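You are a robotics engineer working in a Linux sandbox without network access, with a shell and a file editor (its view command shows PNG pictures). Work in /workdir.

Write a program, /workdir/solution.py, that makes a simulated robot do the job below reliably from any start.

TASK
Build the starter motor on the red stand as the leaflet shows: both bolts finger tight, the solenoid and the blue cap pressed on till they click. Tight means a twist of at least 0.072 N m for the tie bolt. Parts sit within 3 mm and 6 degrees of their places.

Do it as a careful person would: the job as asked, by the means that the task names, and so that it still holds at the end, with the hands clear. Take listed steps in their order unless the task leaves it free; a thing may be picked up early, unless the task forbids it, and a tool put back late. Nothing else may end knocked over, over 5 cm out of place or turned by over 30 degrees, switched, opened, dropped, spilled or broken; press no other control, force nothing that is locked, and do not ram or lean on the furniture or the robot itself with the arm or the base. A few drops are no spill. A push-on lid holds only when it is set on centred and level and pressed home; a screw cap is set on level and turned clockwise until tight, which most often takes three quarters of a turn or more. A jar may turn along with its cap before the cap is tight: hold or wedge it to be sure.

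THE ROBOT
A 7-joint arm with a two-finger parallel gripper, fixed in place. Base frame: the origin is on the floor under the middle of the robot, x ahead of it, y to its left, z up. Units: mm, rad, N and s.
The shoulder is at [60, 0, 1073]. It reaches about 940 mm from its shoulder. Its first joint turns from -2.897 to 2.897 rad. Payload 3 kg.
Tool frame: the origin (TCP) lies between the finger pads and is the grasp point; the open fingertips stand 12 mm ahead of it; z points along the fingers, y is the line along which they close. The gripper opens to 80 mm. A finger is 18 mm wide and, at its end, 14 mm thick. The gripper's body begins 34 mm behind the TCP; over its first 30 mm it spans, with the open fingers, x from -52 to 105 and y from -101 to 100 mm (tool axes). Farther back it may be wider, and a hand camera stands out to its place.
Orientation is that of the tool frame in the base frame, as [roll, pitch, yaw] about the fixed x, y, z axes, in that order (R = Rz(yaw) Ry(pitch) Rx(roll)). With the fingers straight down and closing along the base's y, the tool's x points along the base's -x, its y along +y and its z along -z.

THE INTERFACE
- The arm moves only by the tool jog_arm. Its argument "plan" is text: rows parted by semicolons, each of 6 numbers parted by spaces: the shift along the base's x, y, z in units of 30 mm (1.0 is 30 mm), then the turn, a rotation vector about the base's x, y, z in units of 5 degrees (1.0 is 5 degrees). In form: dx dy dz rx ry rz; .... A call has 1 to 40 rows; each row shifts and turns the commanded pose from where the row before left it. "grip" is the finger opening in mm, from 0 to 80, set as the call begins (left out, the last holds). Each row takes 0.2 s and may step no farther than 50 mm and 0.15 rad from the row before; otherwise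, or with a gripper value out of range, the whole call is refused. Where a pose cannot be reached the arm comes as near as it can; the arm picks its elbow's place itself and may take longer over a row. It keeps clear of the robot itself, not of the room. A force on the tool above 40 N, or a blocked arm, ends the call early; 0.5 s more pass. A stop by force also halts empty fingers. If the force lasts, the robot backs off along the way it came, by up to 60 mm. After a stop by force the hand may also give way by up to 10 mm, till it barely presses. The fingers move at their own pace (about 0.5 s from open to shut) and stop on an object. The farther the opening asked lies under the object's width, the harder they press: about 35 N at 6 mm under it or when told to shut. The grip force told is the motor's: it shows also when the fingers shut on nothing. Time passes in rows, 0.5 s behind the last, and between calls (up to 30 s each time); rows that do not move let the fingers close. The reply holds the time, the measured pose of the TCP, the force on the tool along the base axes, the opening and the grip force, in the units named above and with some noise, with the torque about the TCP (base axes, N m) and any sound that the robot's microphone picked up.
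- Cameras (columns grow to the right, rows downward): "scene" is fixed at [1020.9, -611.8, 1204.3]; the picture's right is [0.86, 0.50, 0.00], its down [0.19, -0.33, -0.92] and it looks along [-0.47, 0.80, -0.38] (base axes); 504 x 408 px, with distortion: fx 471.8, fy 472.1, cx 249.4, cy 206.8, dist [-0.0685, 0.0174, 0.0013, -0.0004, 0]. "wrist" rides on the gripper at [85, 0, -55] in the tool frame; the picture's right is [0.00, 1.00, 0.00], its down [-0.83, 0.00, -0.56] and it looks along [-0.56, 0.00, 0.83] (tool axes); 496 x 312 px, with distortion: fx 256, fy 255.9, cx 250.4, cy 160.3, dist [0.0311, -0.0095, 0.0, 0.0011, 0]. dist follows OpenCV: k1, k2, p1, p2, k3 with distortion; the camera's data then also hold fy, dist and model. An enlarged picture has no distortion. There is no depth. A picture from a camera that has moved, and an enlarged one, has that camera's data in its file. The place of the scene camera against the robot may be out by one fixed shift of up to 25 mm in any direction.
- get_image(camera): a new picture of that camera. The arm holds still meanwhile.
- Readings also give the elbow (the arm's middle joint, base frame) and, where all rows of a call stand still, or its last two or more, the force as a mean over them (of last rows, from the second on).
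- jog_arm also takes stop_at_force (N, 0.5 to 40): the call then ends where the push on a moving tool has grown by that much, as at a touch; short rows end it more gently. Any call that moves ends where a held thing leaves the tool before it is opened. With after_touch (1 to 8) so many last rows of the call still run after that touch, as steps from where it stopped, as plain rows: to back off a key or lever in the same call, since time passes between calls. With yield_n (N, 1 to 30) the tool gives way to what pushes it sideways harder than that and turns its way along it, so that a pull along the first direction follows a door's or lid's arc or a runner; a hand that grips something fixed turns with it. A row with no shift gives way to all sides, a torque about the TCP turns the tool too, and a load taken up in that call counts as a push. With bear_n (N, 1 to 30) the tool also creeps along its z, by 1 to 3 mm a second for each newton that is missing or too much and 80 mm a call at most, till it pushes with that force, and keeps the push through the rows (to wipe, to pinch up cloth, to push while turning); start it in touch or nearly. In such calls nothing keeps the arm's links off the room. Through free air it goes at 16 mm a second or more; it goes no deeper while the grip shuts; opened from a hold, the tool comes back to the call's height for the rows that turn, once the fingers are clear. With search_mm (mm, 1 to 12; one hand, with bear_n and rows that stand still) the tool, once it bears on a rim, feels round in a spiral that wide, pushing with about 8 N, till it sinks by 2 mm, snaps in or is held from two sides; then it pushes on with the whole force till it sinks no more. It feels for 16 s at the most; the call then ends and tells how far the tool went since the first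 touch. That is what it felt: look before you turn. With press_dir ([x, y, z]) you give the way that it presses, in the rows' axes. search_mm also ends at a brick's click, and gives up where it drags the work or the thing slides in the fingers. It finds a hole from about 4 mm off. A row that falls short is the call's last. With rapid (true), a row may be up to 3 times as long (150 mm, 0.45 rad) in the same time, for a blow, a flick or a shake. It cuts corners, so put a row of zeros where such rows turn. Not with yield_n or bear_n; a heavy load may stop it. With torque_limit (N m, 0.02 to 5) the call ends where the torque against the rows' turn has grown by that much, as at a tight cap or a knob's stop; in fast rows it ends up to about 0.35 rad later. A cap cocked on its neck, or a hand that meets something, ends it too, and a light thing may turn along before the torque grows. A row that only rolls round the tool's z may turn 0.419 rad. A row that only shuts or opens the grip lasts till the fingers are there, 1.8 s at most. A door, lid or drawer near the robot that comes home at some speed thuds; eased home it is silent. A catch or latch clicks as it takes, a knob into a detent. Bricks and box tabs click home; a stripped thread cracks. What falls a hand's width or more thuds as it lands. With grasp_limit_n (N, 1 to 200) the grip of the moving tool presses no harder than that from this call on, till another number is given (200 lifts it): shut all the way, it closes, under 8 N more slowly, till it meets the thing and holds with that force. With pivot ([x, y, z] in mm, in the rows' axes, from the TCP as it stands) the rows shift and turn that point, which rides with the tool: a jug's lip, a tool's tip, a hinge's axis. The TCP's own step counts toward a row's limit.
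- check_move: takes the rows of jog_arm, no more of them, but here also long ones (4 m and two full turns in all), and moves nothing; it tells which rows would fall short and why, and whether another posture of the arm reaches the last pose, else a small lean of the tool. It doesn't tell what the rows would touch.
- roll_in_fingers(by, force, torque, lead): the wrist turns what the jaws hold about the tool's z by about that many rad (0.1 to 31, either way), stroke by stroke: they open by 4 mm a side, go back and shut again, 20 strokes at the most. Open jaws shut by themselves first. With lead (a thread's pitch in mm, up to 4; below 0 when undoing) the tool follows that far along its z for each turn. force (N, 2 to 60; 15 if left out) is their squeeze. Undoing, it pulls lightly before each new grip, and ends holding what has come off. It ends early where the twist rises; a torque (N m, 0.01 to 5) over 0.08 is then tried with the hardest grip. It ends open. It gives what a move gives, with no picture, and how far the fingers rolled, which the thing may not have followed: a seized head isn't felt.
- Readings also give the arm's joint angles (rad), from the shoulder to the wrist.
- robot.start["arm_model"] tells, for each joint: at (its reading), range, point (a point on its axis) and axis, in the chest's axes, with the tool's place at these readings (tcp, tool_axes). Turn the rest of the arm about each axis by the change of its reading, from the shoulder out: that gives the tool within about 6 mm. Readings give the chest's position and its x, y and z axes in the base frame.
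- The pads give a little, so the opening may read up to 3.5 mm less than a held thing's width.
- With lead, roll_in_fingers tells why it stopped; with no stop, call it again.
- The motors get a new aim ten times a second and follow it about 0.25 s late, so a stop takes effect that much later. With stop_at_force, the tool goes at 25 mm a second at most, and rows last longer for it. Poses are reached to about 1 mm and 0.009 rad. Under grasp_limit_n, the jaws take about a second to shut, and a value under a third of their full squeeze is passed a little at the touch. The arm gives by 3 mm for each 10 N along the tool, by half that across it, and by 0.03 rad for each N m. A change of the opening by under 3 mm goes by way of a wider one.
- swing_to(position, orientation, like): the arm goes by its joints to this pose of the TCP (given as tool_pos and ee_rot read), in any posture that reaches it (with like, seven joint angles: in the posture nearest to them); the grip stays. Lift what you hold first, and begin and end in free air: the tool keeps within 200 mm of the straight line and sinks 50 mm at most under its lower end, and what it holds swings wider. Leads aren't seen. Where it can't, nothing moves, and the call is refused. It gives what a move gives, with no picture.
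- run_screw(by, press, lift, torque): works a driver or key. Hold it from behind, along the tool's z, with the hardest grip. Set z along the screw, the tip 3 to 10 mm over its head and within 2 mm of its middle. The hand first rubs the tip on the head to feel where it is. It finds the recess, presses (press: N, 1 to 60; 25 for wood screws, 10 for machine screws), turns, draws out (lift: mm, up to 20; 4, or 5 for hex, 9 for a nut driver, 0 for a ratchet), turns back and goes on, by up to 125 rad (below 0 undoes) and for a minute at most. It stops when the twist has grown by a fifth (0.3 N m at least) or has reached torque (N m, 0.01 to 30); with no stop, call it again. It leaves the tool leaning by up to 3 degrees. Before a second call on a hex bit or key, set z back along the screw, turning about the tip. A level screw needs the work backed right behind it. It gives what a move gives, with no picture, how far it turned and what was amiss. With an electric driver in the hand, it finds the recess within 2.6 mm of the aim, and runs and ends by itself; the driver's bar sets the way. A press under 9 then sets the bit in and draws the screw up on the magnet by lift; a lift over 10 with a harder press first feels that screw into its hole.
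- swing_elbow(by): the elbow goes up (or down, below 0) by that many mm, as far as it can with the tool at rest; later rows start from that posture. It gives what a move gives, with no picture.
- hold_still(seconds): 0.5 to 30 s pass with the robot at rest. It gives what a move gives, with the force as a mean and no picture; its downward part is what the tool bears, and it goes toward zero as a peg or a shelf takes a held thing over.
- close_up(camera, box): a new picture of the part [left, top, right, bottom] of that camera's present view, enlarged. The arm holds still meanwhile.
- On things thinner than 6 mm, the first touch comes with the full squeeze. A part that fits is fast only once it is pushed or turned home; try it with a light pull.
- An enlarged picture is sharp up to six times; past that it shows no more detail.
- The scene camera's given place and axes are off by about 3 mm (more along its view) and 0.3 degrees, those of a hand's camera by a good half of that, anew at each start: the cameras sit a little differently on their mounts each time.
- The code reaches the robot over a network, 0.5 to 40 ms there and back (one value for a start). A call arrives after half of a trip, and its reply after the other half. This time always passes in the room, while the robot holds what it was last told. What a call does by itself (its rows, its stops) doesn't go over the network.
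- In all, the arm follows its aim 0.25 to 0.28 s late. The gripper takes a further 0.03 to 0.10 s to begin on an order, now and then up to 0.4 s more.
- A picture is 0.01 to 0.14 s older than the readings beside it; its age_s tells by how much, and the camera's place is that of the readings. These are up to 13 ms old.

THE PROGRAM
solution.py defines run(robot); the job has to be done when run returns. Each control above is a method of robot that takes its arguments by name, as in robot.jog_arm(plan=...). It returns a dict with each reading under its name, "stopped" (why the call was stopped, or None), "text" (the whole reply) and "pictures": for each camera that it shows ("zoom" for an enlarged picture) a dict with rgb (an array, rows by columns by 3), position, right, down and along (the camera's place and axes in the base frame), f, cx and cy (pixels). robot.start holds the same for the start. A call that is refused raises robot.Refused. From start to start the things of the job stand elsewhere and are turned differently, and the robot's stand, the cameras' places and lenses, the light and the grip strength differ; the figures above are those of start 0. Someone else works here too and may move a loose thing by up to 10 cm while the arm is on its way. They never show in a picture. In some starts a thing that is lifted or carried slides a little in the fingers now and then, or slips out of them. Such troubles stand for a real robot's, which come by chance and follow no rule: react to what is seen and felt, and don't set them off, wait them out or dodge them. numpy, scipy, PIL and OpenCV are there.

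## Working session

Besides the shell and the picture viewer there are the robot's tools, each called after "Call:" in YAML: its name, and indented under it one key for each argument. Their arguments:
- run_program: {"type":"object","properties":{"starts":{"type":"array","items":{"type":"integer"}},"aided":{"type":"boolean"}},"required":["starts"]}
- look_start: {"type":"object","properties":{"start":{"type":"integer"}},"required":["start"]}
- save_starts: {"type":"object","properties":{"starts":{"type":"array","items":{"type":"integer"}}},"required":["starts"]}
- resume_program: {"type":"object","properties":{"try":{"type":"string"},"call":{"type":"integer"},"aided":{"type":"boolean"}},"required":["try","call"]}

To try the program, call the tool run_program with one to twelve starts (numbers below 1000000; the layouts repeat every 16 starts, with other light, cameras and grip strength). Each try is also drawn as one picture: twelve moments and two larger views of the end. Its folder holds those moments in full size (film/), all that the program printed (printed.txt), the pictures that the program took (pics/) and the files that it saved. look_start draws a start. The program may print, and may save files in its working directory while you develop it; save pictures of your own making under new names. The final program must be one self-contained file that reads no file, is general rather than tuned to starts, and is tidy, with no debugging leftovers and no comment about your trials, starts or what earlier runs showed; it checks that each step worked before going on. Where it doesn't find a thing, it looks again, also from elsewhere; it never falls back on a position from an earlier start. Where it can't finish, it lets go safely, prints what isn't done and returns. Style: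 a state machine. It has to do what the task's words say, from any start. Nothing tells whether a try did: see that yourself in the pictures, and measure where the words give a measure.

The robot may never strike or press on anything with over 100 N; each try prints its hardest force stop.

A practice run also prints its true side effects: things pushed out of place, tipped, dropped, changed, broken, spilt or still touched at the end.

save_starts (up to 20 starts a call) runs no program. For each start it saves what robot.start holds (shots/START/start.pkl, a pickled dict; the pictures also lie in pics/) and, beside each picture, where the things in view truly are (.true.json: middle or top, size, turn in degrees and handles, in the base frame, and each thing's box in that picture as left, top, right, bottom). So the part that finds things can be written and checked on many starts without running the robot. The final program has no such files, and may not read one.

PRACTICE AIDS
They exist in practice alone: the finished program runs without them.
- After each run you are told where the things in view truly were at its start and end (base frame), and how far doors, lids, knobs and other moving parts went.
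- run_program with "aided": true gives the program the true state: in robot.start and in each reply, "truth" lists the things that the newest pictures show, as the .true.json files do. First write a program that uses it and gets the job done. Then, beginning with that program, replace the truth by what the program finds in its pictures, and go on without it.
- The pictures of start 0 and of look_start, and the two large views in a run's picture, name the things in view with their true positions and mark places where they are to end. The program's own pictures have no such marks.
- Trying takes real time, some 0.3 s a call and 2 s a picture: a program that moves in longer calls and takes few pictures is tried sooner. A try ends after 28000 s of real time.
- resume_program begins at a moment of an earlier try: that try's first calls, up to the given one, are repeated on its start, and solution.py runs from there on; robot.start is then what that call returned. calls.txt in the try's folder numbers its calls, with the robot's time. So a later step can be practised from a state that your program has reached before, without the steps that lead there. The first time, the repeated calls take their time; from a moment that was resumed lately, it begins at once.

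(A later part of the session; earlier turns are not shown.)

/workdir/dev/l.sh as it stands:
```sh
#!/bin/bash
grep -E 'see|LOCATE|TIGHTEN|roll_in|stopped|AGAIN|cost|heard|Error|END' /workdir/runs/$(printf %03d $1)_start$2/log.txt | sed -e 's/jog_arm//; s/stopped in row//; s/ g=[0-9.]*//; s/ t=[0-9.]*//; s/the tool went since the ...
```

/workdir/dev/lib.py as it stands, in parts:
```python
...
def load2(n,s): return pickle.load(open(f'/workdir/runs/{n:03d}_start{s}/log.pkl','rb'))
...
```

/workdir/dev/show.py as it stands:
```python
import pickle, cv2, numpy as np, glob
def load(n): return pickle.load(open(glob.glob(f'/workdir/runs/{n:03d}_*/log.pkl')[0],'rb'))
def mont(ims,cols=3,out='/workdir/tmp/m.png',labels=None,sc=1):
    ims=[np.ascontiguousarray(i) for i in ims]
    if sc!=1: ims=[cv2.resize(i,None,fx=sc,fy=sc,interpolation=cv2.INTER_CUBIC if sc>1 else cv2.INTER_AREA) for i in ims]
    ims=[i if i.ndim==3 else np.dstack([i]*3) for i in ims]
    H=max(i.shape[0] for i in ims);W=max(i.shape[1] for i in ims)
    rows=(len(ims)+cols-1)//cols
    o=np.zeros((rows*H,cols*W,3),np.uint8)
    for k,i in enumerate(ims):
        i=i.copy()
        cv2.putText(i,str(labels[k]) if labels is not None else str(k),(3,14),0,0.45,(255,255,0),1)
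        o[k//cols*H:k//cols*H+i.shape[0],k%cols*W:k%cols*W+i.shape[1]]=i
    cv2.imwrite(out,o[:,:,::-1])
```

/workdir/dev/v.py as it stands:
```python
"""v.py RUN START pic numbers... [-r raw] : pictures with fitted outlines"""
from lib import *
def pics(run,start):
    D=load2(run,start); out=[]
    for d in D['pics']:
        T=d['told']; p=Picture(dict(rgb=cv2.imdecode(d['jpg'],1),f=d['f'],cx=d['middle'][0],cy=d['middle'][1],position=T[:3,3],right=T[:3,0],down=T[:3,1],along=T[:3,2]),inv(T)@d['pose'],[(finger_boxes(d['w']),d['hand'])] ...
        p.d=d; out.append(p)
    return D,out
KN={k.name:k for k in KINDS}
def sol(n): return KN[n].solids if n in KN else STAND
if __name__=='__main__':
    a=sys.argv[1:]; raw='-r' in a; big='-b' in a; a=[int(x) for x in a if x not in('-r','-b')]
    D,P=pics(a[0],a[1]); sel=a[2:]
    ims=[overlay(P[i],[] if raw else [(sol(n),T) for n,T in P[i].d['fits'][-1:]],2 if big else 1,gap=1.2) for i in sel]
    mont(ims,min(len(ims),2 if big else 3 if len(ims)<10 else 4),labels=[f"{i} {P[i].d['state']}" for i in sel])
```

```bash
cd /workdir; ls runs | tail -5; dev/l.sh 23 4 150 | tail -120
```

```text
021_start4
022_start4
023_start17
023_start25
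023_start4
  see [70] 0.69 stand[0.45 0.14 215.35 0.06 -0.12 -179.99] grip[-1.03 0.70 0.09 -0.04 -0.09 -0.10]
    #273  25 F8 p=[384.3, 433.7, 951.2] F=[0.4, 0.3, 0.3] w=20.6  23: TOUCH
  see [71, 72] 0.73 stand[0.05 -1.01 179.99 0.13 -0.01 179.30] 
LOCATE tie bolt call=279 cpu=137 real=711
  see [73] 0.30 stand[-229.50 64.75 5.00 0.00 -0.00 18.50] 
  see [73] 0.43 stand[-229.79 62.54 4.96 -1.12 0.88 17.57] 
  grasp cost 3.3 tilt 15 open 24
  see [74] 0.56 stand[-230.81 63.07 4.96 -0.82 1.26 17.15] 
  see [75] 0.59 stand[-231.14 62.39 4.95 -0.81 1.07 17.06] 
  see [76] 0.65 stand[-0.58 36.89 207.76 -0.00 0.17 14.91] grip[0.80 0.78 -0.13 0.23 0.11 -0.10]
    #294  20 F8 p=[412.3, 461.8, 959.5] F=[-0.6, -0.3, 0.1] w=9.2  19: TOUCH
  see [77, 78] 0.59 stand[0.24 36.76 67.64 0.00 -0.00 17.13] 
    #307 roll_in_fingers 1 {'by': 25.132741228718345, 'force': 20, 'torque': 0.08, 'lead': 1.0} p=[411.6, 461.0, 955.3] F=[0.1, 0.3, -0.1] w=17.4 fing
  see [79] 0.67 stand[-0.38 36.61 64.19 -0.00 -0.00 34.64] 
  see [79] 0.63 stand[-0.15 36.62 65.42 -0.00 -0.00 32.17] 
  see [79] 0.63 stand[-0.56 36.60 66.14 -0.00 -0.00 32.17] 
  see [79] 0.59 stand[-0.21 36.61 67.23 0.00 -0.00 27.53] 
  AGAIN the bolt does not go in
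    #313 roll_in_fingers 1 {'by': 14.061203615313781, 'force': 20, 'torque': 0.08, 'lead': 1.0} p=[411.5, 460.9, 952.6] F=[-1.1, 0.2, 0.2] w=17.4 fing
  see [80] 0.73 stand[-0.09 36.71 61.79 -0.00 -0.00 64.85] 
  see [80] 0.72 stand[-0.81 36.15 62.77 -0.00 -0.00 64.71] 
  see [80] 0.65 stand[-0.61 36.30 63.99 -0.00 -0.00 64.73] 
  AGAIN the bolt does not go in
LOCATE tie bolt call=315 cpu=149 real=858
  see [81] 0.25 stand[-181.55 64.46 5.00 0.00 -0.00 24.32] 
  see [81] 0.26 stand[-182.28 64.13 5.00 -0.29 0.59 23.68] 
  AGAIN the part was lost
LOCATE tie bolt call=354 cpu=153 real=893
  see [82] 0.26 stand[-181.67 65.01 5.00 -0.00 0.00 18.05] 
  see [82] 0.37 stand[-181.93 63.11 4.99 -0.89 0.76 16.95] 
  grasp cost 3.5 tilt 10 open 24
  see [83] 0.61 stand[-181.91 62.70 5.00 -1.05 0.94 16.50] 
  see [84] 0.64 stand[-182.72 62.66 5.00 -1.06 0.97 16.40] 
  see [85] 0.58 stand[-0.13 -36.73 206.99 -0.02 -0.13 0.11] grip[0.29 0.64 1.34 0.03 -0.07 -0.05]
    #371  20 F8 p=[358.5, 407.9, 960.9] F=[0.4, 0.4, 0.3] w=8.9  17: TOUCH
  see [86, 87] 0.64 stand[0.19 -37.39 67.56 -0.00 0.00 1.80] 
    #380 roll_in_fingers 1 {'by': 25.132741228718345, 'force': 20, 'torque': 0.08, 'lead': 1.0} p=[359.1, 408.8, 954.9] F=[-0.3, -0.1, -0.9] w=17.6 fi
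  see [88] 0.72 stand[-0.17 -37.12 64.13 0.00 0.00 29.41] 
  see [88] 0.66 stand[0.24 -37.12 65.32 0.00 0.00 29.63] 
  see [88] 0.66 stand[-0.45 -37.14 66.18 0.00 0.00 27.24] 
  see [88] 0.63 stand[-0.38 -37.14 67.27 0.00 0.00 27.10] 
  AGAIN the bolt does not go in
    #389 roll_in_fingers 1 {'by': 13.684057887148947, 'force': 20, 'torque': 0.08, 'lead': 1.0} p=[359.2, 408.8, 952.3] F=[0.2, 0.8, 0.1] w=16.7 finge
  see [89] 0.71 stand[0.37 -37.15 61.97 0.00 -0.00 84.46] 
  see [89] 0.71 stand[-0.13 -37.86 62.93 0.00 0.00 84.47] 
  see [89] 0.68 stand[0.14 -37.45 64.05 0.00 0.00 86.68] 
  AGAIN the bolt does not go in
    #396 roll_in_fingers 1 {'by': 6.133929151998052, 'force': 20, 'torque': 0.08, 'lead': 1.0} p=[359.0, 408.3, 952.0] F=[-0.4, -0.3, -0.8] w=16.9 fin
  see [90] 0.71 stand[0.70 -37.79 62.27 -0.00 -0.00 89.31] 
  see [90] 0.69 stand[0.81 -37.80 63.47 0.00 0.00 84.81] 
  AGAIN the bolt does not go in
TIGHTEN tie bolt call=398 cpu=167 real=1046
    #403 roll_in_fingers 1 {'by': 3.7699111843077517, 'force': 20, 'torque': 0.06, 'lead': 1.0} p=[411.4, 461.3, 952.0] F=[-0.3, -0.3, 0.4] w=17.6 fin
  see [91] 0.62 stand[0.62 36.73 61.90 -0.00 -0.00 87.51] 
    #410 roll_in_fingers 1 {'by': 3.7699111843077517, 'force': 20, 'torque': 0.06, 'lead': 1.0} p=[358.8, 407.6, 952.5] F=[0.2, -0.2, -0.2] w=16.4 fin
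  see [92] 0.73 stand[0.77 -37.93 62.30 -0.00 -0.00 89.19] 
  AGAIN the bolts do not come tight
TIGHTEN tie bolt call=412 cpu=169 real=1091
    #420 roll_in_fingers 1 {'by': 1.8849555921538759, 'force': 20, 'torque': 0.15, 'lead': 1.0} p=[410.9, 460.7, 952.1] F=[-0.6, 0.3, 0.0] w=16.4 fing
  see [93] 0.61 stand[0.03 36.18 61.72 -0.00 -0.00 114.88] 
    #427 roll_in_fingers 1 {'by': 1.8849555921538759, 'force': 20, 'torque': 0.15, 'lead': 1.0} p=[359.0, 408.8, 953.3] F=[-1.1, 0.1, -0.6] w=16.7 fin
  see [94] 0.69 stand[-0.48 -37.76 62.17 -0.00 -0.00 141.77] 
  AGAIN the bolts do not come tight
TIGHTEN tie bolt call=429 cpu=171 real=1149
    #434 roll_in_fingers 1 {'by': 3.7699111843077517, 'force': 20, 'torque': 0.11, 'lead': 1.0} p=[410.4, 460.3, 951.9] F=[0.1, 0.1, 0.5] w=16.4 finge
  see [95] 0.62 stand[0.04 36.47 61.65 -0.00 -0.00 114.68] 
    #441 roll_in_fingers 1 {'by': 3.7699111843077517, 'force': 20, 'torque': 0.11, 'lead': 1.0} p=[359.3, 408.7, 952.2] F=[-0.1, 1.1, 0.5] w=16.5 fing
  see [96] 0.69 stand[0.50 -37.79 62.15 -0.00 0.00 146.50] 
  AGAIN the bolts do not come tight
TIGHTEN tie bolt call=443 cpu=174 real=1209
    #451 roll_in_fingers 1 {'by': 3.7699111843077517, 'force': 20, 'torque': 0.11, 'lead': 1.0} p=[411.1, 460.8, 952.5] F=[0.7, 0.3, 0.4] w=16.7 finge
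  see [97] 0.63 stand[-0.33 36.25 61.56 -0.00 -0.00 114.58] 
    #458 roll_in_fingers 1 {'by': 3.7699111843077517, 'force': 20, 'torque': 0.11, 'lead': 1.0} p=[359.4, 408.8, 953.3] F=[-0.7, -0.3, -0.6] w=16.6 fi
  see [98] 0.73 stand[-0.02 -37.57 62.09 -0.00 -0.00 146.41] 
  AGAIN the bolts do not come tight
TIGHTEN tie bolt call=460 cpu=176 real=1252
    #467 roll_in_fingers 1 {'by': 3.7699111843077517, 'force': 20, 'torque': 0.11, 'lead': 1.0} p=[410.8, 460.7, 952.0] F=[0.1, 0.5, -0.5] w=16.3 fing
  see [99] 0.62 stand[-0.07 36.70 61.43 -0.00 -0.00 114.45] 
    #477 roll_in_fingers 1 {'by': 3.7699111843077517, 'force': 20, 'torque': 0.11, 'lead': 1.0} p=[359.1, 407.6, 952.2] F=[0.0, -0.3, 0.7] w=16.6 fing
  see [100] 0.66 stand[0.66 -37.44 62.17 -0.00 -0.00 -158.27] 
LOCATE solenoid core call=479 cpu=181 real=1288
  see [101] 0.68 stand[185.60 8.05 0.00 0.00 -0.00 0.00] 
  see [101] 0.68 stand[185.60 8.05 0.00 0.00 -0.00 0.00] 
  grasp cost 11.5 tilt 30 open 36
  see [102] 0.60 stand[185.53 8.02 0.05 0.00 -0.00 0.00] 
  see [103] 0.45 stand[184.67 7.15 0.18 -0.09 -0.11 0.00] 
  see [104] 0.43 stand[55.26 -1.14 85.13 0.07 0.22 60.05] grip[-1.45 0.63 -0.06 -0.03 0.03 0.01]
    #493  24 F8 p=[426.7, 393.6, 834.5] F=[0.4, -1.0, 1.2] w=21.3  24: TOUCH
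  see [105, 106] 0.63 stand[55.80 -0.22 54.44 -0.03 -0.09 60.00] 
LOCATE return spring call=499 cpu=188 real=1316
  see [107] 0.58 stand[-205.55 19.11 52.00 0.00 0.00 0.00] 
  see [107] 0.58 stand[-205.55 19.11 52.00 0.00 0.00 0.00] 
  grasp cost 8.5 tilt 40 open 26
  see [108] 0.26 stand[-205.62 19.33 51.92 0.00 -0.00 0.00] 
  see [109] 0.27 stand[-206.33 19.62 52.06 -0.02 -0.05 -0.00] 
  see [110] 0.25 stand[55.34 0.69 119.15 0.18 0.04 44.76] grip[0.30 0.73 0.16 0.07 -0.07 -0.30]
    #514  19 F8 p=[425.5, 394.4, 857.4] F=[0.1, -0.4, 0.0] w=10.9  19: TOUCH
  see [111, 112] 0.35 stand[55.43 0.11 98.43 0.09 -0.08 45.00] 
LOCATE solenoid can call=520 cpu=193 real=1345
  see [113] 0.78 stand[321.12 -135.28 0.00 0.00 0.00 48.08] 
  see [113] 0.78 stand[321.12 -135.28 0.00 0.00 0.00 48.08] 
  grasp cost 8.6 tilt 40 open 58
  see [114] 0.64 stand[321.16 -135.32 -0.10 0.00 0.00 48.06] 
  see [115] 0.83 stand[322.04 -135.30 -0.20 -0.10 -0.15 48.06] 
  see [116] 0.45 stand[56.40 0.63 128.27 0.08 0.17 -179.71] grip[-0.73 -0.44 1.24 -0.15 -0.11 -0.10]
  see [116] 0.65 stand[53.87 1.49 128.97 0.22 0.03 -179.80] grip[-3.16 -0.10 2.35 -0.25 -0.16 0.09]
  see [117, 118] 0.57 stand[55.67 -0.21 72.14 -0.06 -0.16 -177.71] 
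    #544  27 F4 p=[424.0, 393.1, 907.6] F=[0.3, -0.7, 0.0] w=0.1  11: TOUCH
    #545  8 {} p=[422.9, 393.2, 906.7] F=[-3.6, -1.4, 14.5] w=0.1 heard: snap
LOCATE blue cap call=546 cpu=204 real=1392
  see [119] 0.78 stand[367.81 13.47 0.00 0.00 0.00 -0.00] 
  see [119] 0.78 stand[367.81 13.47 0.00 0.00 0.00 -0.00] 
  grasp cost 2.6 tilt 0 open 41
  see [120] 0.79 stand[367.72 13.48 -0.02 -0.00 0.00 -0.00] 
  see [121] 0.70 stand[368.26 13.40 -0.13 -0.27 0.04 -0.00] 
  see [122] 0.63 stand[0.24 0.25 219.01 -0.05 0.23 30.03] grip[-0.91 0.61 0.74 0.11 0.50 0.18]
    #560  20 F8 p=[385.3, 433.3, 953.7] F=[-0.5, -0.4, 1.5] w=25.8  20: TOUCH
  see [123, 124] 0.76 stand[0.59 -0.54 199.46 -0.11 -0.05 30.00] 
    #567  27 F4 p=[385.5, 433.5, 965.7] F=[0.0, 0.3, 0.8] w=0.0 heard: snap |  9: TOUCH
END left=0 call=570 cpu=206 real=1426
```

View /workdir/runs/023_start4/film.png

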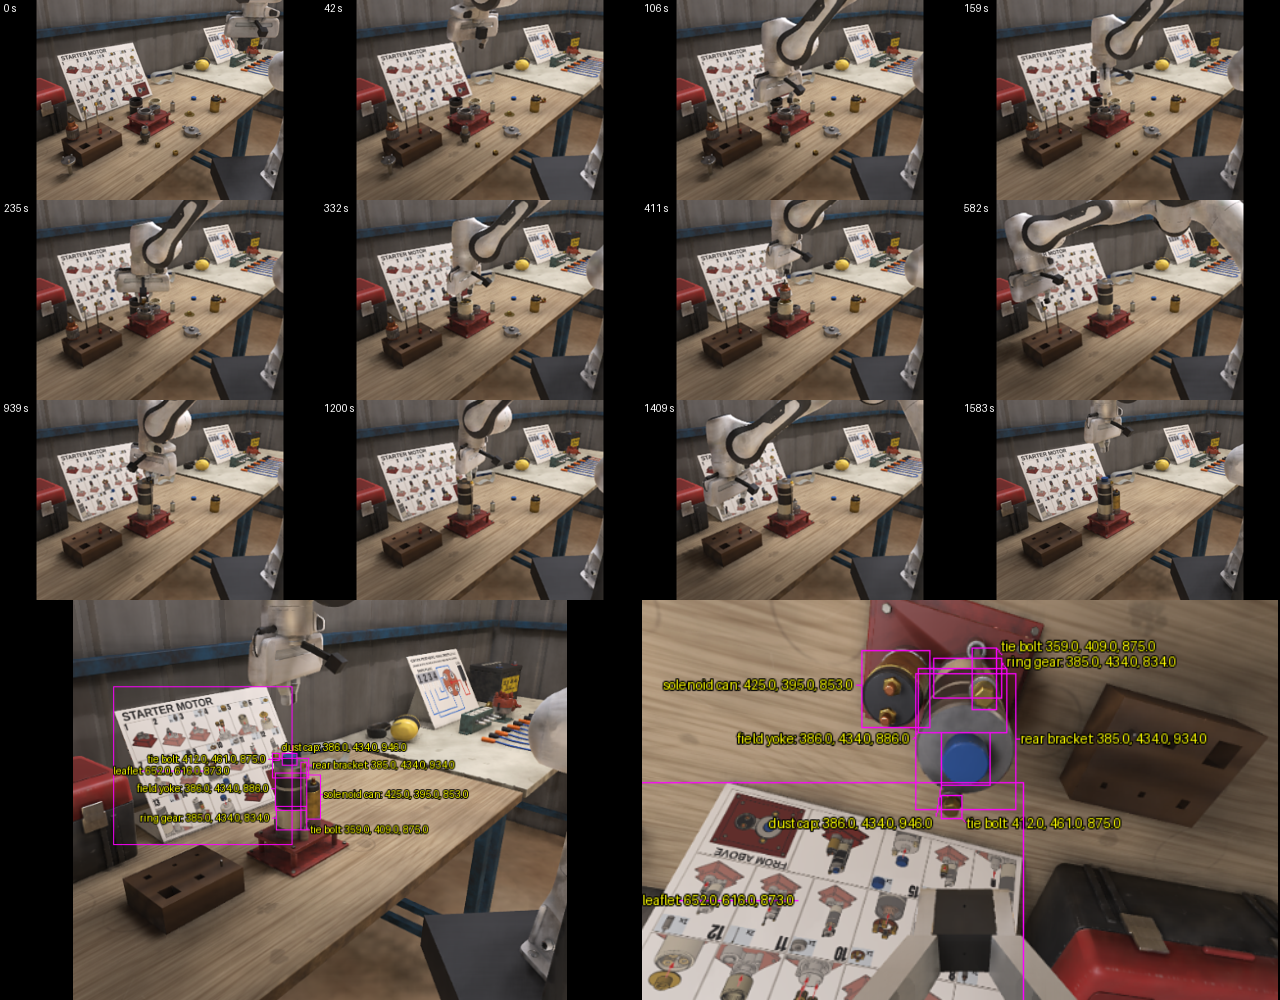

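```bash
cd /workdir && grep roll_in runs/023_start4/log.txt runs/023_start25/log.txt | sed -e 's/.*roll_in_fingers 1//; s/ t=.*g=[0-9.]*//; s/.force.: 20, //; s/, .lead.: 1.0//' | cut -c1-200; echo; dev/l.sh 23 17 150 | tail -50
```

```text
 {'by': 25.132741228718345, 'torque': 0.08} fingers rolled: 20.595 | strokes: 8
 {'by': 14.061203615313781, 'torque': 0.08} fingers rolled: 14.067 | strokes: 6
 {'by': 25.132741228718345, 'torque': 0.08} fingers rolled: 20.42 | strokes: 8
 {'by': 13.684057887148947, 'torque': 0.08} fingers rolled: 13.683 | strokes: 6
 {'by': 6.133929151998052, 'torque': 0.08} fingers rolled: 3.77 | strokes: 4 | stopped: the twist at the wrist rose to the torque asked for
 {'by': 3.7699111843077517, 'torque': 0.06} fingers rolled: 2.513 | strokes: 4 | stopped: the twist at the wrist rose to the torque asked for
 {'by': 3.7699111843077517, 'torque': 0.06} fingers rolled: 0.0 | strokes: 2 | stopped: the twist at the wrist rose to the torque asked for
 {'by': 1.8849555921538759, 'torque': 0.15} fingers rolled: 0.838 | strokes: 2 | stopped: the twist at the wrist rose to the torque asked for
 {'by': 1.8849555921538759, 'torque': 0.15} fingers rolled: 1.065 | strokes: 5 | stopped: the twist at the wrist rose to the torque asked for
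 {'by': 3.7699111843077517, 'torque': 0.11} fingers rolled: 0.035 | strokes: 2 | stopped: the twist at the wrist rose to the torque asked for
 {'by': 3.7699111843077517, 'torque': 0.11} fingers rolled: 3.77 | strokes: 6
 {'by': 3.7699111843077517, 'torque': 0.11} fingers rolled: 0.035 | strokes: 2 | stopped: the twist at the wrist rose to the torque asked for
 {'by': 3.7699111843077517, 'torque': 0.11} fingers rolled: 1.047 | strokes: 4 | stopped: the twist at the wrist rose to the torque asked for
 {'by': 3.7699111843077517, 'torque': 0.11} fingers rolled: 0.035 | strokes: 2 | stopped: the twist at the wrist rose to the torque asked for
 {'by': 3.7699111843077517, 'torque': 0.11} fingers rolled: 0.035 | strokes: 2 | stopped: the twist at the wrist rose to the torque asked for
 {'by': 25.132741228718345, 'torque': 0.08} fingers rolled: 16.93 | strokes: 6
 {'by': 15.967801171538472, 'torque': 0.08} fingers rolled: 15.97 | strokes: 7
 {'by': 25.132741228718345, 'torque': 0.08} fingers rolled: 17.279 | strokes: 7
 {'by': 18.68871388682455, 'torque': 0.08} fingers rolled: 17.802 | strokes: 7
 {'by': 3.7699111843077517, 'torque': 0.06} fingers rolled: 3.77 | strokes: 3
 {'by': 3.7699111843077517, 'torque': 0.06} fingers rolled: 2.688 | strokes: 4 | stopped: the twist at the wrist rose to the torque asked for
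 {'by': 1.8849555921538759, 'torque': 0.15} fingers rolled: 1.885 | strokes: 2
 {'by': 1.8849555921538759, 'torque': 0.15} fingers rolled: 1.885 | strokes: 2
 {'by': 3.7699111843077517, 'torque': 0.11} fingers rolled: 0.035 | strokes: 2 | stopped: the twist at the wrist rose to the torque asked for
 {'by': 3.7699111843077517, 'torque': 0.11} fingers rolled: 0.035 | strokes: 2 | stopped: the twist at the wrist rose to the torque asked for

  see [61] 0.64 stand[200.45 -177.53 0.00 0.00 -0.00 74.76] 
  grasp cost 2.3 tilt 0 open 61
  see [62] 0.61 stand[200.54 -177.47 -0.15 0.00 -0.00 74.45] 
  see [63] 0.57 stand[200.24 -177.43 -0.21 -0.08 0.06 74.23] 
  see [64] 0.46 stand[0.58 1.00 198.99 -0.20 0.27 89.59] grip[-0.17 0.45 -0.37 0.04 0.21 0.17]
    #250  21 F8 p=[679.8, 85.0, 932.9] F=[0.0, -1.0, 0.6] w=46.6  21: TOUCH
  see [65, 66] 0.64 stand[-0.13 -0.03 175.12 -0.05 0.04 90.16] 
LOCATE rear bracket call=256 cpu=114 real=536
  see [67] 0.67 stand[-75.10 114.28 -0.00 0.00 0.00 139.18] 
  see [67] 0.67 stand[-75.10 114.28 -0.00 0.00 0.00 139.18] 
  grasp cost 0.3 tilt 0 open 36
  see [68] 0.70 stand[-75.22 114.29 -0.06 0.00 -0.00 139.40] 
  see [69] 0.53 stand[-75.39 114.60 -0.13 0.04 0.04 139.56] 
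  see [70] 0.48 stand[-0.17 -0.46 215.98 -0.12 0.04 -179.88] grip[-0.63 0.51 0.74 -0.11 0.15 -0.66]
    #272  25 F8 p=[679.7, 84.5, 951.8] F=[-0.5, 0.2, 0.4] w=19.6  25: TOUCH
  see [71, 72] 0.70 stand[0.12 -0.02 179.97 0.20 0.05 -173.84] 
  AGAIN the part does not sit right
LOCATE rear bracket call=277 cpu=122 real=590
  see [73] 0.74 stand[-0.03 -0.15 179.97 0.20 0.05 -173.93] 
  see [73] 0.74 stand[-0.03 -0.15 179.97 0.20 0.05 -173.93] 
  grasp cost 0.0 tilt 0 open 36
  see [74] 0.75 stand[0.01 -0.14 179.88 0.22 -0.11 -173.93] 
  see [75] 0.69 stand[-0.04 0.02 179.80 0.16 -0.04 -173.94] 
  see [76] 0.68 stand[-0.69 0.03 215.78 0.25 0.05 -179.90] grip[0.06 0.21 -0.26 0.02 0.14 -0.02]
    #290  25 F8 p=[679.6, 85.3, 951.0] F=[-0.7, -1.1, 1.0] w=19.9  25: TOUCH
  see [77, 78] 0.71 stand[-0.15 -0.39 179.91 0.17 0.07 172.52] 
  AGAIN the part does not sit right
LOCATE rear bracket call=296 cpu=129 real=630
  see [79] 0.76 stand[-0.06 -0.51 179.91 0.17 0.07 172.56] 
  see [79] 0.76 stand[-0.06 -0.51 179.91 0.17 0.07 172.56] 
  grasp cost 0.0 tilt 0 open 36
  see [80] 0.73 stand[0.05 -0.45 179.93 0.19 0.06 172.62] 
  see [81] 0.66 stand[-0.17 -0.49 179.92 0.11 0.13 172.32] 
  see [82] 0.45 stand[-0.00 -0.01 215.33 0.22 0.22 179.55] grip[-0.29 0.21 0.09 0.06 -0.01 0.41]
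  see [82] 0.45 stand[-0.00 -0.01 215.33 0.22 0.22 179.55] grip[-0.29 0.21 0.09 0.06 -0.01 0.41]
    #311  25 F8 p=[679.2, 85.0, 951.0] F=[-1.1, 0.2, -0.4] w=20.0  25: TOUCH
  see [83, 84] 0.71 stand[-0.11 -0.16 179.72 0.14 0.04 172.05] 
  AGAIN the part does not sit right
LOCATE rear bracket call=317 cpu=140 real=690
  see [85] 0.76 stand[-0.13 -0.11 179.72 0.14 0.04 172.06] 
  see [85] 0.76 stand[-0.13 -0.11 179.72 0.14 0.04 172.06] 
  grasp cost 0.0 tilt 0 open 36
  see [86] 0.74 stand[-0.03 -0.09 179.71 0.15 0.05 172.11] 
  see [87] 0.67 stand[0.24 0.06 179.79 0.05 0.07 172.08] 
  see [88] 0.47 stand[-0.85 0.78 215.89 0.33 0.32 179.88] grip[0.14 0.32 -0.07 0.31 0.22 0.03]
  see [88] 0.47 stand[-0.85 0.78 215.89 0.33 0.32 179.88] grip[0.14 0.32 -0.07 0.31 0.22 0.03]
    #330  25 F8 p=[680.1, 85.2, 951.0] F=[-0.3, 0.3, 1.9] w=19.9  25: TOUCH
  see [89, 90] 0.71 stand[0.04 0.09 179.87 0.20 0.06 172.75] 
  AGAIN the part does not sit right
END left=7 call=336 cpu=150 real=752
```

```bash
cd /workdir && dev/l.sh 23 25 190 | grep -v "^  see" | cut -c1-170
```

```text
  AGAIN parts are missing
LOCATE pinion drive call=83 cpu=72 real=182
  grasp cost 2.6 tilt 0 open 38
    #100  32 F8 p=[350.7, 542.0, 830.2] F=[0.2, -0.5, 0.3] w=23.1  32: TOUCH
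LOCATE planet carrier call=106 cpu=74 real=224
  grasp cost 0.2 tilt 0 open 56
    #121  32 F8 p=[350.7, 541.7, 837.5] F=[-0.8, 1.1, 0.5] w=40.8  32: TOUCH
LOCATE planet gear call=126 cpu=81 real=260
  grasp cost 4.2 tilt 0 open 32.5
  AGAIN the part was not where it had been seen
LOCATE planet gear call=130 cpu=82 real=268
  AGAIN the part was lost
LOCATE planet gear call=166 cpu=89 real=298
  grasp cost 6.0 tilt 0 open 32.5
    #177  36 {} p=[69.0, 704.0, 782.2] F=[0.2, -0.7, -0.4] w=0.0  9: the held thing left the tool; RESET
  AGAIN the part was lost
LOCATE planet gear call=210 cpu=97 real=344
  grasp cost 4.6 tilt 0 open 32.5
    #225  20 F8 p=[360.1, 552.6, 850.2] F=[-0.7, -0.4, 0.8] w=16.8  20: TOUCH
LOCATE planet gear call=231 cpu=103 real=383
  grasp cost 19.0 tilt 30 open 32.5
    #248  20 F8 p=[337.5, 545.1, 854.3] F=[-0.1, -0.8, 0.9] w=16.8  19: TOUCH
LOCATE planet gear call=254 cpu=110 real=429
  grasp cost 23.8 tilt 0 open 32.5
    #267  20 F8 p=[354.6, 529.0, 851.6] F=[-0.1, 0.3, -0.1] w=16.8  20: TOUCH
LOCATE ring gear call=273 cpu=113 real=460
  grasp cost 0.0 tilt 0 open 74
    #287  29 F8 p=[349.9, 541.6, 846.8] F=[-0.3, -0.2, 0.9] w=59.6  29: TOUCH
LOCATE bearing disc call=292 cpu=116 real=498
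  grasp cost 2.9 tilt 0 open 36
    #304  16 F8 p=[350.6, 542.3, 869.3] F=[-0.1, -0.5, 0.5] w=20.7  15: TOUCH
LOCATE armature call=310 cpu=119 real=528
  grasp cost 4.6 tilt 20 open 38
    #326  24 F8 p=[350.1, 539.1, 929.4] F=[-1.1, -0.1, -3.1] w=23.7  24: TOUCH
LOCATE field yoke call=331 cpu=122 real=569
  grasp cost 7.8 tilt 0 open 74
    #348  37 F8 p=[350.2, 541.7, 922.0] F=[0.4, -0.8, -2.6] w=59.2  37: TOUCH
LOCATE brush ring call=354 cpu=129 real=623
  grasp cost 3.8 tilt 10 open 61
    #366  21 F8 p=[350.1, 540.4, 933.8] F=[0.3, 0.2, 0.7] w=47.1  20: TOUCH
LOCATE rear bracket call=372 cpu=134 real=665
  grasp cost 0.2 tilt 0 open 36
    #388  25 F8 p=[350.0, 539.6, 950.6] F=[-0.2, 0.3, 0.5] w=21.8  25: TOUCH
LOCATE tie bolt call=394 cpu=142 real=712
  grasp cost 3.1 tilt 0 open 24
    #408  20 F8 p=[376.0, 567.1, 958.2] F=[-0.3, 0.1, 0.9] w=10.0  20: TOUCH
    #419 roll_in_fingers 1 {'by': 25.132741228718345, 'force': 20, 'torque': 0.08, 'lead': 1.0} p=[376.3, 567.1, 955.1] F=[-0.3, -0.4, 0.5] w=16.4 fingers rolled: 16.93 |
  AGAIN the bolt does not go in
    #426 roll_in_fingers 1 {'by': 15.967801171538472, 'force': 20, 'torque': 0.08, 'lead': 1.0} p=[376.1, 567.2, 950.6] F=[0.3, -0.5, 0.6] w=19.9 fingers rolled: 15.97 | 
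  AGAIN the bolt does not go in
LOCATE tie bolt call=428 cpu=153 real=867
  grasp cost 3.0 tilt 10 open 24
    #445  20 F8 p=[323.9, 514.9, 960.9] F=[0.5, 0.3, 0.7] w=8.7  20: TOUCH
    #457 roll_in_fingers 1 {'by': 25.132741228718345, 'force': 20, 'torque': 0.08, 'lead': 1.0} p=[324.1, 514.7, 955.8] F=[-0.2, 0.1, -1.2] w=17.6 fingers rolled: 17.279 
  AGAIN the bolt does not go in
    #464 roll_in_fingers 1 {'by': 18.68871388682455, 'force': 20, 'torque': 0.08, 'lead': 1.0} p=[323.9, 514.7, 952.5] F=[-0.6, -0.2, 0.5] w=17.6 fingers rolled: 17.802 |
  AGAIN the bolt does not go in
TIGHTEN tie bolt call=466 cpu=167 real=1014
    #471 roll_in_fingers 1 {'by': 3.7699111843077517, 'force': 20, 'torque': 0.06, 'lead': 1.0} p=[376.6, 567.5, 951.2] F=[0.3, -0.6, -0.9] w=19.8 fingers rolled: 3.77 | 
    #478 roll_in_fingers 1 {'by': 3.7699111843077517, 'force': 20, 'torque': 0.06, 'lead': 1.0} p=[324.1, 514.7, 952.2] F=[-0.3, -0.7, 0.5] w=17.4 fingers rolled: 2.688 |
  AGAIN the bolts do not come tight
TIGHTEN tie bolt call=480 cpu=169 real=1063
    #487 roll_in_fingers 1 {'by': 1.8849555921538759, 'force': 20, 'torque': 0.15, 'lead': 1.0} p=[376.1, 567.1, 950.7] F=[-0.6, -0.7, -0.6] w=19.9 fingers rolled: 1.885 
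    #494 roll_in_fingers 1 {'by': 1.8849555921538759, 'force': 20, 'torque': 0.15, 'lead': 1.0} p=[324.5, 514.6, 952.0] F=[-0.2, 0.3, 0.3] w=16.9 fingers rolled: 1.885 | 
  AGAIN the bolts do not come tight
TIGHTEN tie bolt call=496 cpu=171 real=1095
    #501 roll_in_fingers 1 {'by': 3.7699111843077517, 'force': 20, 'torque': 0.11, 'lead': 1.0} p=[376.3, 567.1, 951.9] F=[0.2, -1.0, -0.6] w=17.3 fingers rolled: 0.035 |
    #507 roll_in_fingers 1 {'by': 3.7699111843077517, 'force': 20, 'torque': 0.11, 'lead': 1.0} p=[323.9, 515.6, 951.7] F=[0.0, -0.7, -0.4] w=16.5 fingers rolled: 0.035 |
LOCATE solenoid core call=509 cpu=174 real=1130
  grasp cost 11.2 tilt 30 open 36
    #522  24 F8 p=[390.1, 500.9, 835.2] F=[-0.6, 0.9, 1.2] w=21.4  24: TOUCH
LOCATE return spring call=528 cpu=180 real=1158
  grasp cost 9.0 tilt 40 open 26
    #539  31 {} p=[329.1, 538.4, 981.1] F=[-0.5, -0.1, 0.4] w=0.0 the forearm leant on something, up to 13 N | heard: thud |  20: the held thing left the tool; RESET
  AGAIN the part was lost
  AGAIN parts are missing
  AGAIN parts are missing
  AGAIN parts are missing
  AGAIN parts are missing
END left=3 call=665 cpu=189 real=1249
```

View /workdir/runs/023_start25/film.png

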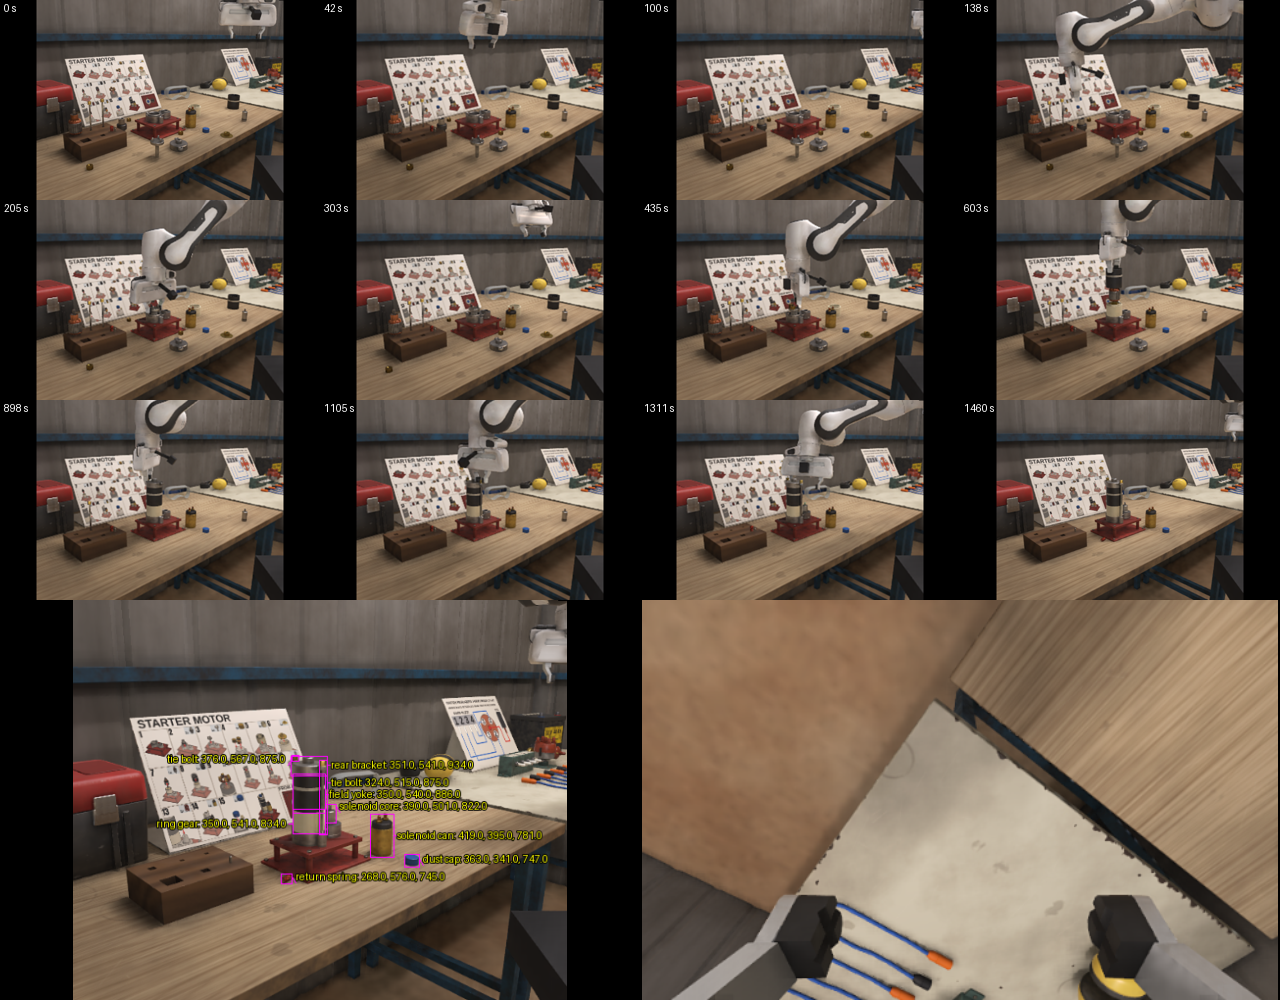

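```bash
cd /workdir && grep -A22 "LOCATE return spring" runs/023_start25/log.txt | cut -c1-220; grep -B3 -A22 "INSERT rear bracket" runs/023_start17/log.txt | head -40 | cut -c1-200; sed -n 536,541p runs/023_start25/calls.txt | cut -c1-300; cd dev; python3 v.py 23 17 70 71 72 76 77 78
```

```text
LOCATE return spring call=528 cpu=180 real=1158
    #529 jog_arm 35 {'grip': 80.0} t=1321.5 p=[227.1, 689.1, 901.4] F=[0.3, -0.3, -1.3] w=79.9 g=0.1 
  see [107] 0.58 stand[-186.04 5.44 52.00 0.00 0.00 0.00] 
  see [107] 0.58 stand[-186.04 5.44 52.00 0.00 0.00 0.00] 
APPROACH return spring call=530 cpu=183 real=1164
  grasp cost 9.0 tilt 40 open 26
    #531 jog_arm 15 {'grip': 26.0} t=1327.9 p=[223.2, 673.5, 841.5] F=[0.0, -0.2, -1.2] w=26.5 g=0.1 
  see [108] 0.26 stand[-186.06 5.46 51.81 0.00 0.00 0.00] 
TAKE return spring call=532 cpu=183 real=1167
    #533 jog_arm 4 {} t=1329.3 p=[223.1, 673.7, 831.3] F=[-0.1, -0.5, -0.1] w=26.5 g=0.2 
    #534 jog_arm 4 {} t=1330.6 p=[222.0, 673.8, 831.4] F=[0.1, 0.3, -0.7] w=26.5 g=0.1 
    #535 jog_arm 4 {} t=1332.0 p=[221.9, 674.7, 831.3] F=[0.0, -0.4, -0.7] w=26.5 g=0.0 
    #536 jog_arm 11 {'stop_at_force': 5} t=1334.7 p=[220.6, 675.6, 811.4] F=[-1.2, -1.1, -0.3] w=26.5 g=0.1 the forearm leant on something, up to 9 N
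    #537 jog_arm 2 {'grip': 0.0} t=1335.8 p=[220.2, 675.2, 811.1] F=[0.4, -0.2, 0.1] w=10.9 g=27.2 the forearm leant on something, up to 13 N
  see [109] 0.16 stand[-188.00 4.90 51.84 0.01 -0.02 0.00] 
CARRY return spring call=538 cpu=183 real=1173
    #539 jog_arm 31 {} t=1340.5 p=[329.1, 538.4, 981.1] F=[-0.5, -0.1, 0.4] w=0.0 g=18.4 the forearm leant on something, up to 13 N | heard: thud | stopped in row 20: the held thing left the tool; RESET
LOSE return spring call=539 cpu=183 real=1177
  AGAIN the part was lost
SURVEY return spring call=539 cpu=183 real=1177
  AGAIN parts are missing
SURVEY return spring call=572 cpu=185 real=1195
  AGAIN parts are missing
    #268 jog_arm 25 {} t=537.8 p=[678.6, 84.7, 987.9] F=[-0.8, 0.0, -1.0] w=19.6 g=44.6 
CHECK_GRIP rear bracket call=268 cpu=119 real=561
  see [70] 0.48 stand[-0.17 -0.46 215.98 -0.12 0.04 -179.88] grip[-0.63 0.51 0.74 -0.11 0.15 -0.66]
INSERT rear bracket call=269 cpu=119 real=561
    #270 jog_arm 4 {} t=539.6 p=[678.6, 84.8, 984.0] F=[-1.0, -0.1, -1.4] w=19.6 g=44.0 
    #271 jog_arm 4 {} t=540.9 p=[679.1, 84.8, 984.3] F=[-0.5, -0.1, -0.5] w=19.6 g=43.7 
    #272 jog_arm 25 {'stop_at_force': 8} t=546.7 p=[679.7, 84.5, 951.8] F=[-0.5, 0.2, 0.4] w=19.6 g=44.0 stopped in row 25: TOUCH
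RELEASE rear bracket call=272 cpu=119 real=580
    #273 jog_arm 2 {'grip': 28.0} t=547.9 p=[679.7, 84.5, 951.8] F=[0.4, 0.5, -0.2] w=27.8 g=0.1 
    #274 jog_arm 8 {} t=550.0 p=[679.6, 84.4, 976.6] F=[0.2, -0.4, -0.5] w=27.8 g=0.0 
INSPECT rear bracket call=274 cpu=119 real=584
    #276 jog_arm 15 {'grip': 80.0} t=553.6 p=[685.6, 114.8, 1011.0] F=[-0.1, 0.5, -0.1] w=79.8 g=0.0 
  see [71, 72] 0.70 stand[0.12 -0.02 179.97 0.20 0.05 -173.84] 
  AGAIN the part does not sit right
LOCATE rear bracket call=277 cpu=122 real=590
    #278 jog_arm 13 {'grip': 80.0} t=559.3 p=[694.3, 96.5, 1038.9] F=[-0.5, 0.2, -0.4] w=79.8 g=0.1 
  see [73] 0.74 stand[-0.03 -0.15 179.97 0.20 0.05 -173.93] 
  see [73] 0.74 stand[-0.03 -0.15 179.97 0.20 0.05 -173.93] 
APPROACH rear bracket call=279 cpu=125 real=595
  grasp cost 0.0 tilt 0 open 36
    #280 jog_arm 11 {'grip': 36.0} t=564.9 p=[679.9, 85.2, 975.9] F=[0.7, 0.3, 0.2] w=35.5 g=0.1 
  see [74] 0.75 stand[0.01 -0.14 179.88 0.22 -0.11 -173.93] 
TAKE rear bracket call=281 cpu=126 real=599
    #282 jog_arm 4 {} t=567.2 p=[679.7, 85.2, 965.0] F=[0.2, 0.9, 0.2] w=35.5 g=0.1 
    #283 jog_arm 8 {'stop_at_force': 5} t=569.4 p=[679.8, 85.4, 950.8] F=[-0.1, -0.2, -0.2] w=35.5 g=0.1 
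    #284 jog_arm 2 {'grip': 0.0} t=570.5 p=[679.8, 85.4, 950.8] F=[0.2, 0.0, -0.2] w=20.5 g=43.5 
--
    #287 jog_arm 9 {} t=575.8 p=[679.7, 85.8, 986.7] F=[-0.5, -0.2, -0.9] w=20.5 g=43.8 
CHECK_GRIP rear bracket call=287 cpu=126 real=615
  see [76] 0.68 stand[-0.69 0.03 215.78 0.25 0.05 -179.90] grip[0.06 0.21 -0.26 0.02 0.14 -0.02]
INSERT rear bracket call=288 cpu=127 real=616
    #289 jog_arm 4 {} t=577.7 p=[679.4, 85.0, 982.4] F=[0.5, 0.2, -1.0] w=20.5 g=44.1 
    #290 jog_arm 25 {'stop_at_force': 8} t=583.2 p=[679.6, 85.3, 951.0] F=[-0.7, -1.1, 1.0] w=19.9 g=43.9 stopped in row 25: TOUCH
RELEASE rear bracket call=290 cpu=127 real=623
    #291 jog_arm 2 {'grip': 28.0} t=584.3 p=[679.6, 85.3, 951.1] F=[-0.6, 0.7, 0.0] w=27.9 g=0.0 
    #292 jog_arm 8 {} t=586.5 p=[679.7, 85.2, 975.3] F=[1.4, 0.8, -0.4] w=27.9 g=0.0 
INSPECT rear bracket call=292 cpu=127 real=625
    #294 jog_arm 4 {} t=587.9 p=[679.7, 85.2, 975.3] F=[0.0, -0.7, -0.5] w=27.9 g=0.0 
    #295 jog_arm 15 {'grip': 80.0} t=591.5 p=[691.4, 111.7, 1011.2] F=[-0.2, -0.6, 0.3] w=80.2 g=0.0 
  see [77, 78] 0.71 stand[-0.15 -0.39 179.91 0.17 0.07 172.52] 
536 1334.7 s jog_arm
537 1335.8 s jog_arm
538 1335.8 s close_up
539 1340.5 s jog_arm
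540 1342.8 s jog_arm
541 1347.0 s jog_arm
```

View /workdir/tmp/m.png

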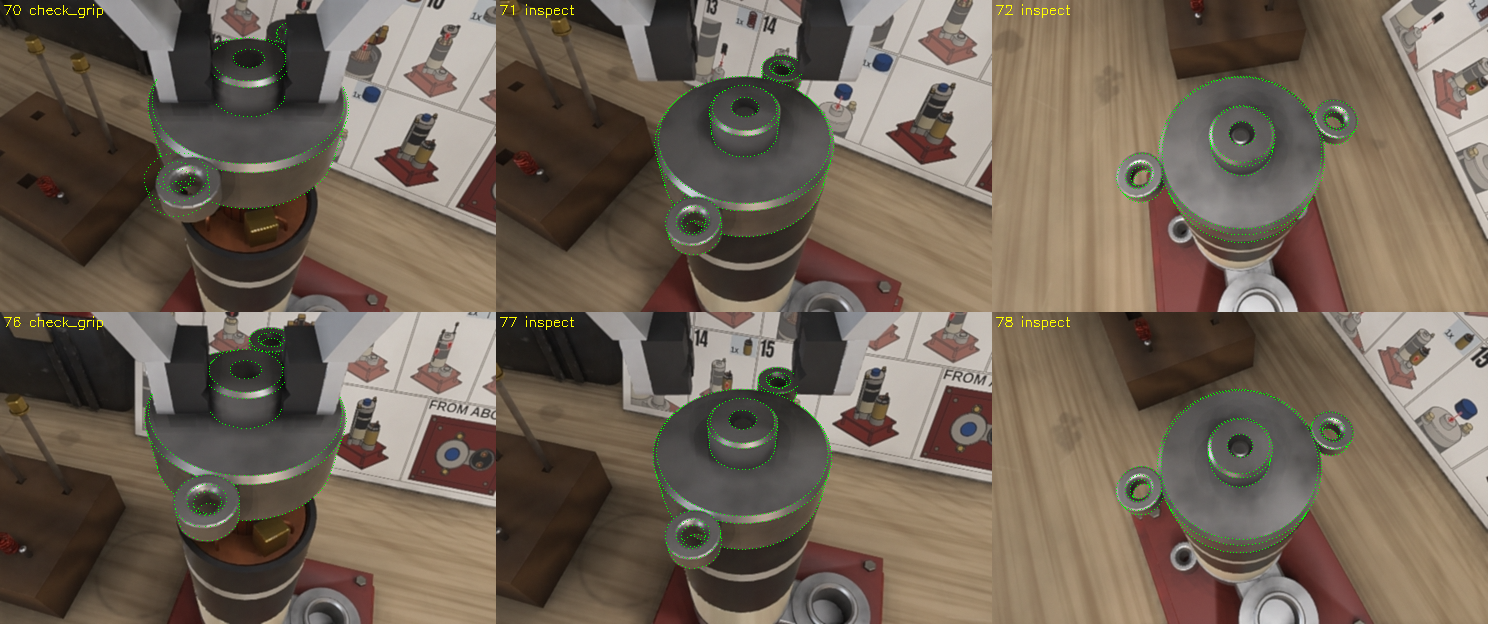

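```bash
cd /workdir/dev && cat lib.py | head -70; cat > /tmp/q.py <<'E'
from lib import *
for run,start in ((23,17),(23,4),(23,25),(20,4),(18,4)):
    try: D=load2(run,start)
    except Exception as e: print(run,e); continue
    for n,s in D['snaps'].items():
        if s['state']=='insert':
            p=s['job']['part']; g=s['job']['grasp']
            name=p[2]['kind'][1]
            if name in('rear bracket','solenoid can'):
                G=g[1]['grip'] if isinstance(g,tuple) else None
                print(run,start,n,name,np.degrees(np.arctan2(-G[0,1],G[1,1])).round(1))
E
PYTHONPATH=. python3 /tmp/q.py; python3 v.py 23 4 73 81 82 107 108 110
```

```text
import glob,sys,time
from show import *
for f in sorted(glob.glob('/workdir/src/[a-y]_*.py')): exec(compile(open(f).read(),f,'exec'))
np.set_printoptions(suppress=True,linewidth=200,precision=2)
def overlay(p,things,sc=2,flip=True,gap=0.8):
    im=cv2.resize(p.rgb,None,fx=sc,fy=sc,interpolation=cv2.INTER_CUBIC)
    for solids,pose in things:
        for u,v in p.outline(solids,pose,gap)[1]:
            x,y=int(round((u+.5)*sc-.5)),int(round((v+.5)*sc-.5)); im[y,x]=(0,255,0)
    return im[::-1,::-1] if flip else im
def six(T): return np.r_[T[:3,3],np.degrees(Rotation.from_matrix(T[:3,:3]).as_rotvec())]
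def refine_shape(P,solids,poses,reach=0.6,skip=(),tie=True):
    """returns new solids with each lathe vertex refitted"""
    if not isinstance(poses,list): poses=[poses]*len(P)
    O=[p.outline(solids,T,0.5) for p,T in zip(P,poses)]
    M=[]
    for p,T,(pts,px,n) in zip(P,poses,O):
        if len(pts)<5: continue
        sc=p.scale_at(apply(T,pts)).mean(); re=max(reach*sc,1.2)
        off,w=p.nearest_edges(px,n,re); w=w/(1+(off/(0.7*re))**2)**2
        J=np.stack([((p.project(apply(T,pts+e*0.01))-px)*n).sum(1)/0.01 for e in np.eye(3)],1)
        M.append(np.c_[pts,J,off,w,p.agreement(px,n)])
    M=np.vstack(M); out=[]; info=[]
    for si,s in enumerate(solids):
        if si in skip: out.append(s); continue
        if isinstance(s,Prism):
            txt=''
            for nn,o in zip(s.normals,s.offsets):
                m=(abs(M[:,:2]@nn-o)<1e-3)&(abs(s.distance(M[:,:3]))<1e-3)&(abs(M[:,2]-s.top)<1e-3)
                A=np.c_[M[m,3:5]@nn,M[m,5]];w=M[m,7]
                d=np.linalg.solve(A.T@(A*w[:,None])+np.eye(2)*20,A.T@(w*M[m,6])); txt+=f' n{nn} {o+d[0]:.2f} z{s.top+d[1]:.2f} ({M[m,8].mean() if m.any() else 0:.1f})'
            info.append(txt); out.append(s); continue
        rel=M[:,:2]-s.at; r=norm(rel,axis=1); Jr=(M[:,3:5]*rel).sum(1)/np.maximum(r,1e-6)
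        n=len(s.section); A=np.eye(2*n+2)*30; b=np.zeros(2*n+2); q=[]
        for i,(ri,zi) in enumerate(s.section):
            j=(i+1)%n; rj,zj=s.section[j]
            m=(abs(r-ri)<1e-3)&(abs(M[:,2]-zi)<1e-3); q.append((M[m,8].mean() if m.any() else 0,m.sum()))
            if ri==rj: m|=(abs(r-ri)<1e-3)&(M[:,2]>min(zi,zj)+1e-3)&(M[:,2]<max(zi,zj)-1e-3)
            B=np.zeros((m.sum(),2*n+2)); B[:,2*i]=Jr[m]; B[:,2*i+1]=M[m,5]
            if s.at.any(): B[:,-2:]=M[m,3:5]
            A+=B.T@(B*M[m,7:8]); b+=B.T@(M[m,7]*M[m,6])
            for k in (0,1):
                if s.section[i,k]==s.section[j,k]:
                    v=np.zeros(2*n+2); v[2*i+k]=1; v[2*j+k]=-1; A+=1e10*np.outer(v,v)
        d=np.linalg.solve(A,b); sec=np.round(s.section+d[:-2].reshape(-1,2)+1e-4,2); sec[s.section[:,0]==0,0]=0
        for i in range(n):
            for k in (0,1):
                if s.section[i,k]==s.section[i-1,k]: sec[i,k]=sec[i-1,k]
        out.append(Lathe(*sec,at=np.round(s.at+d[-2:],2)))
        info.append(' '.join(f'({a:g},{b_:g})'+(f'[{qq[0]:.1f}]' if qq[1] else '') for (a,b_),qq in zip(sec,q))+f' at {out[-1].at}')
    return out,info
def section_map(P,T,rmax,z0,z1,at=(0,0),res=0.1,solids=None):
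    r=np.arange(0,rmax,res); z=np.arange(z1,z0,-res); acc=0
    for p in P:
        for a in np.radians(np.arange(0,360,6)):
            X=np.stack(np.broadcast_arrays(at[0]+r*np.cos(a),at[1]+r*np.sin(a),z[:,None]),-1)
            px=p.project(apply(T,X)); t=p.project(apply(T,X+0.1*np.array([-np.sin(a),np.cos(a),0])))-px
            t/=norm(t,axis=2)[...,None]; e=sample(p.edge_field,px)
            acc=acc-(e[...,0]*(t[...,0]**2-t[...,1]**2)+e[...,1]*2*t[...,0]*t[...,1])
    return (np.clip(acc/acc.max(),0,1)**2*255).astype(np.uint8)
def load2(n,s): return pickle.load(open(f'/workdir/runs/{n:03d}_start{s}/log.pkl','rb'))
def mosaic(P,S,z=0,res=2.0,x=(-620,720),y=(-340,400)):
    X=apply(S,np.stack(np.broadcast_arrays(np.arange(*x,res)[None],np.arange(y[1],y[0],-res)[:,None],z),-1))
    out=np.zeros(X.shape,np.uint8); best=np.full(X.shape[:2],1e9)
    for p in P:
        px=p.project(X); d=norm((px-[248,156])/[248,156],axis=2)+1e10*~p.holds(px)
        m=d<best; best[m]=d[m]; out[m]=sample(cv2.GaussianBlur(p.rgb,(0,0),0.5*res),px)[m]
    return outTraceback (most recent call last):
  File "/tmp/q.py", line 1, in <module>
    from lib import *
  File "/workdir/dev/lib.py", line 2, in <module>
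    from show import *
  File "/workdir/dev/show.py", line 1, in <module>
    import pickle, cv2, numpy as np, glob
ModuleNotFoundError: No module named 'cv2'
```

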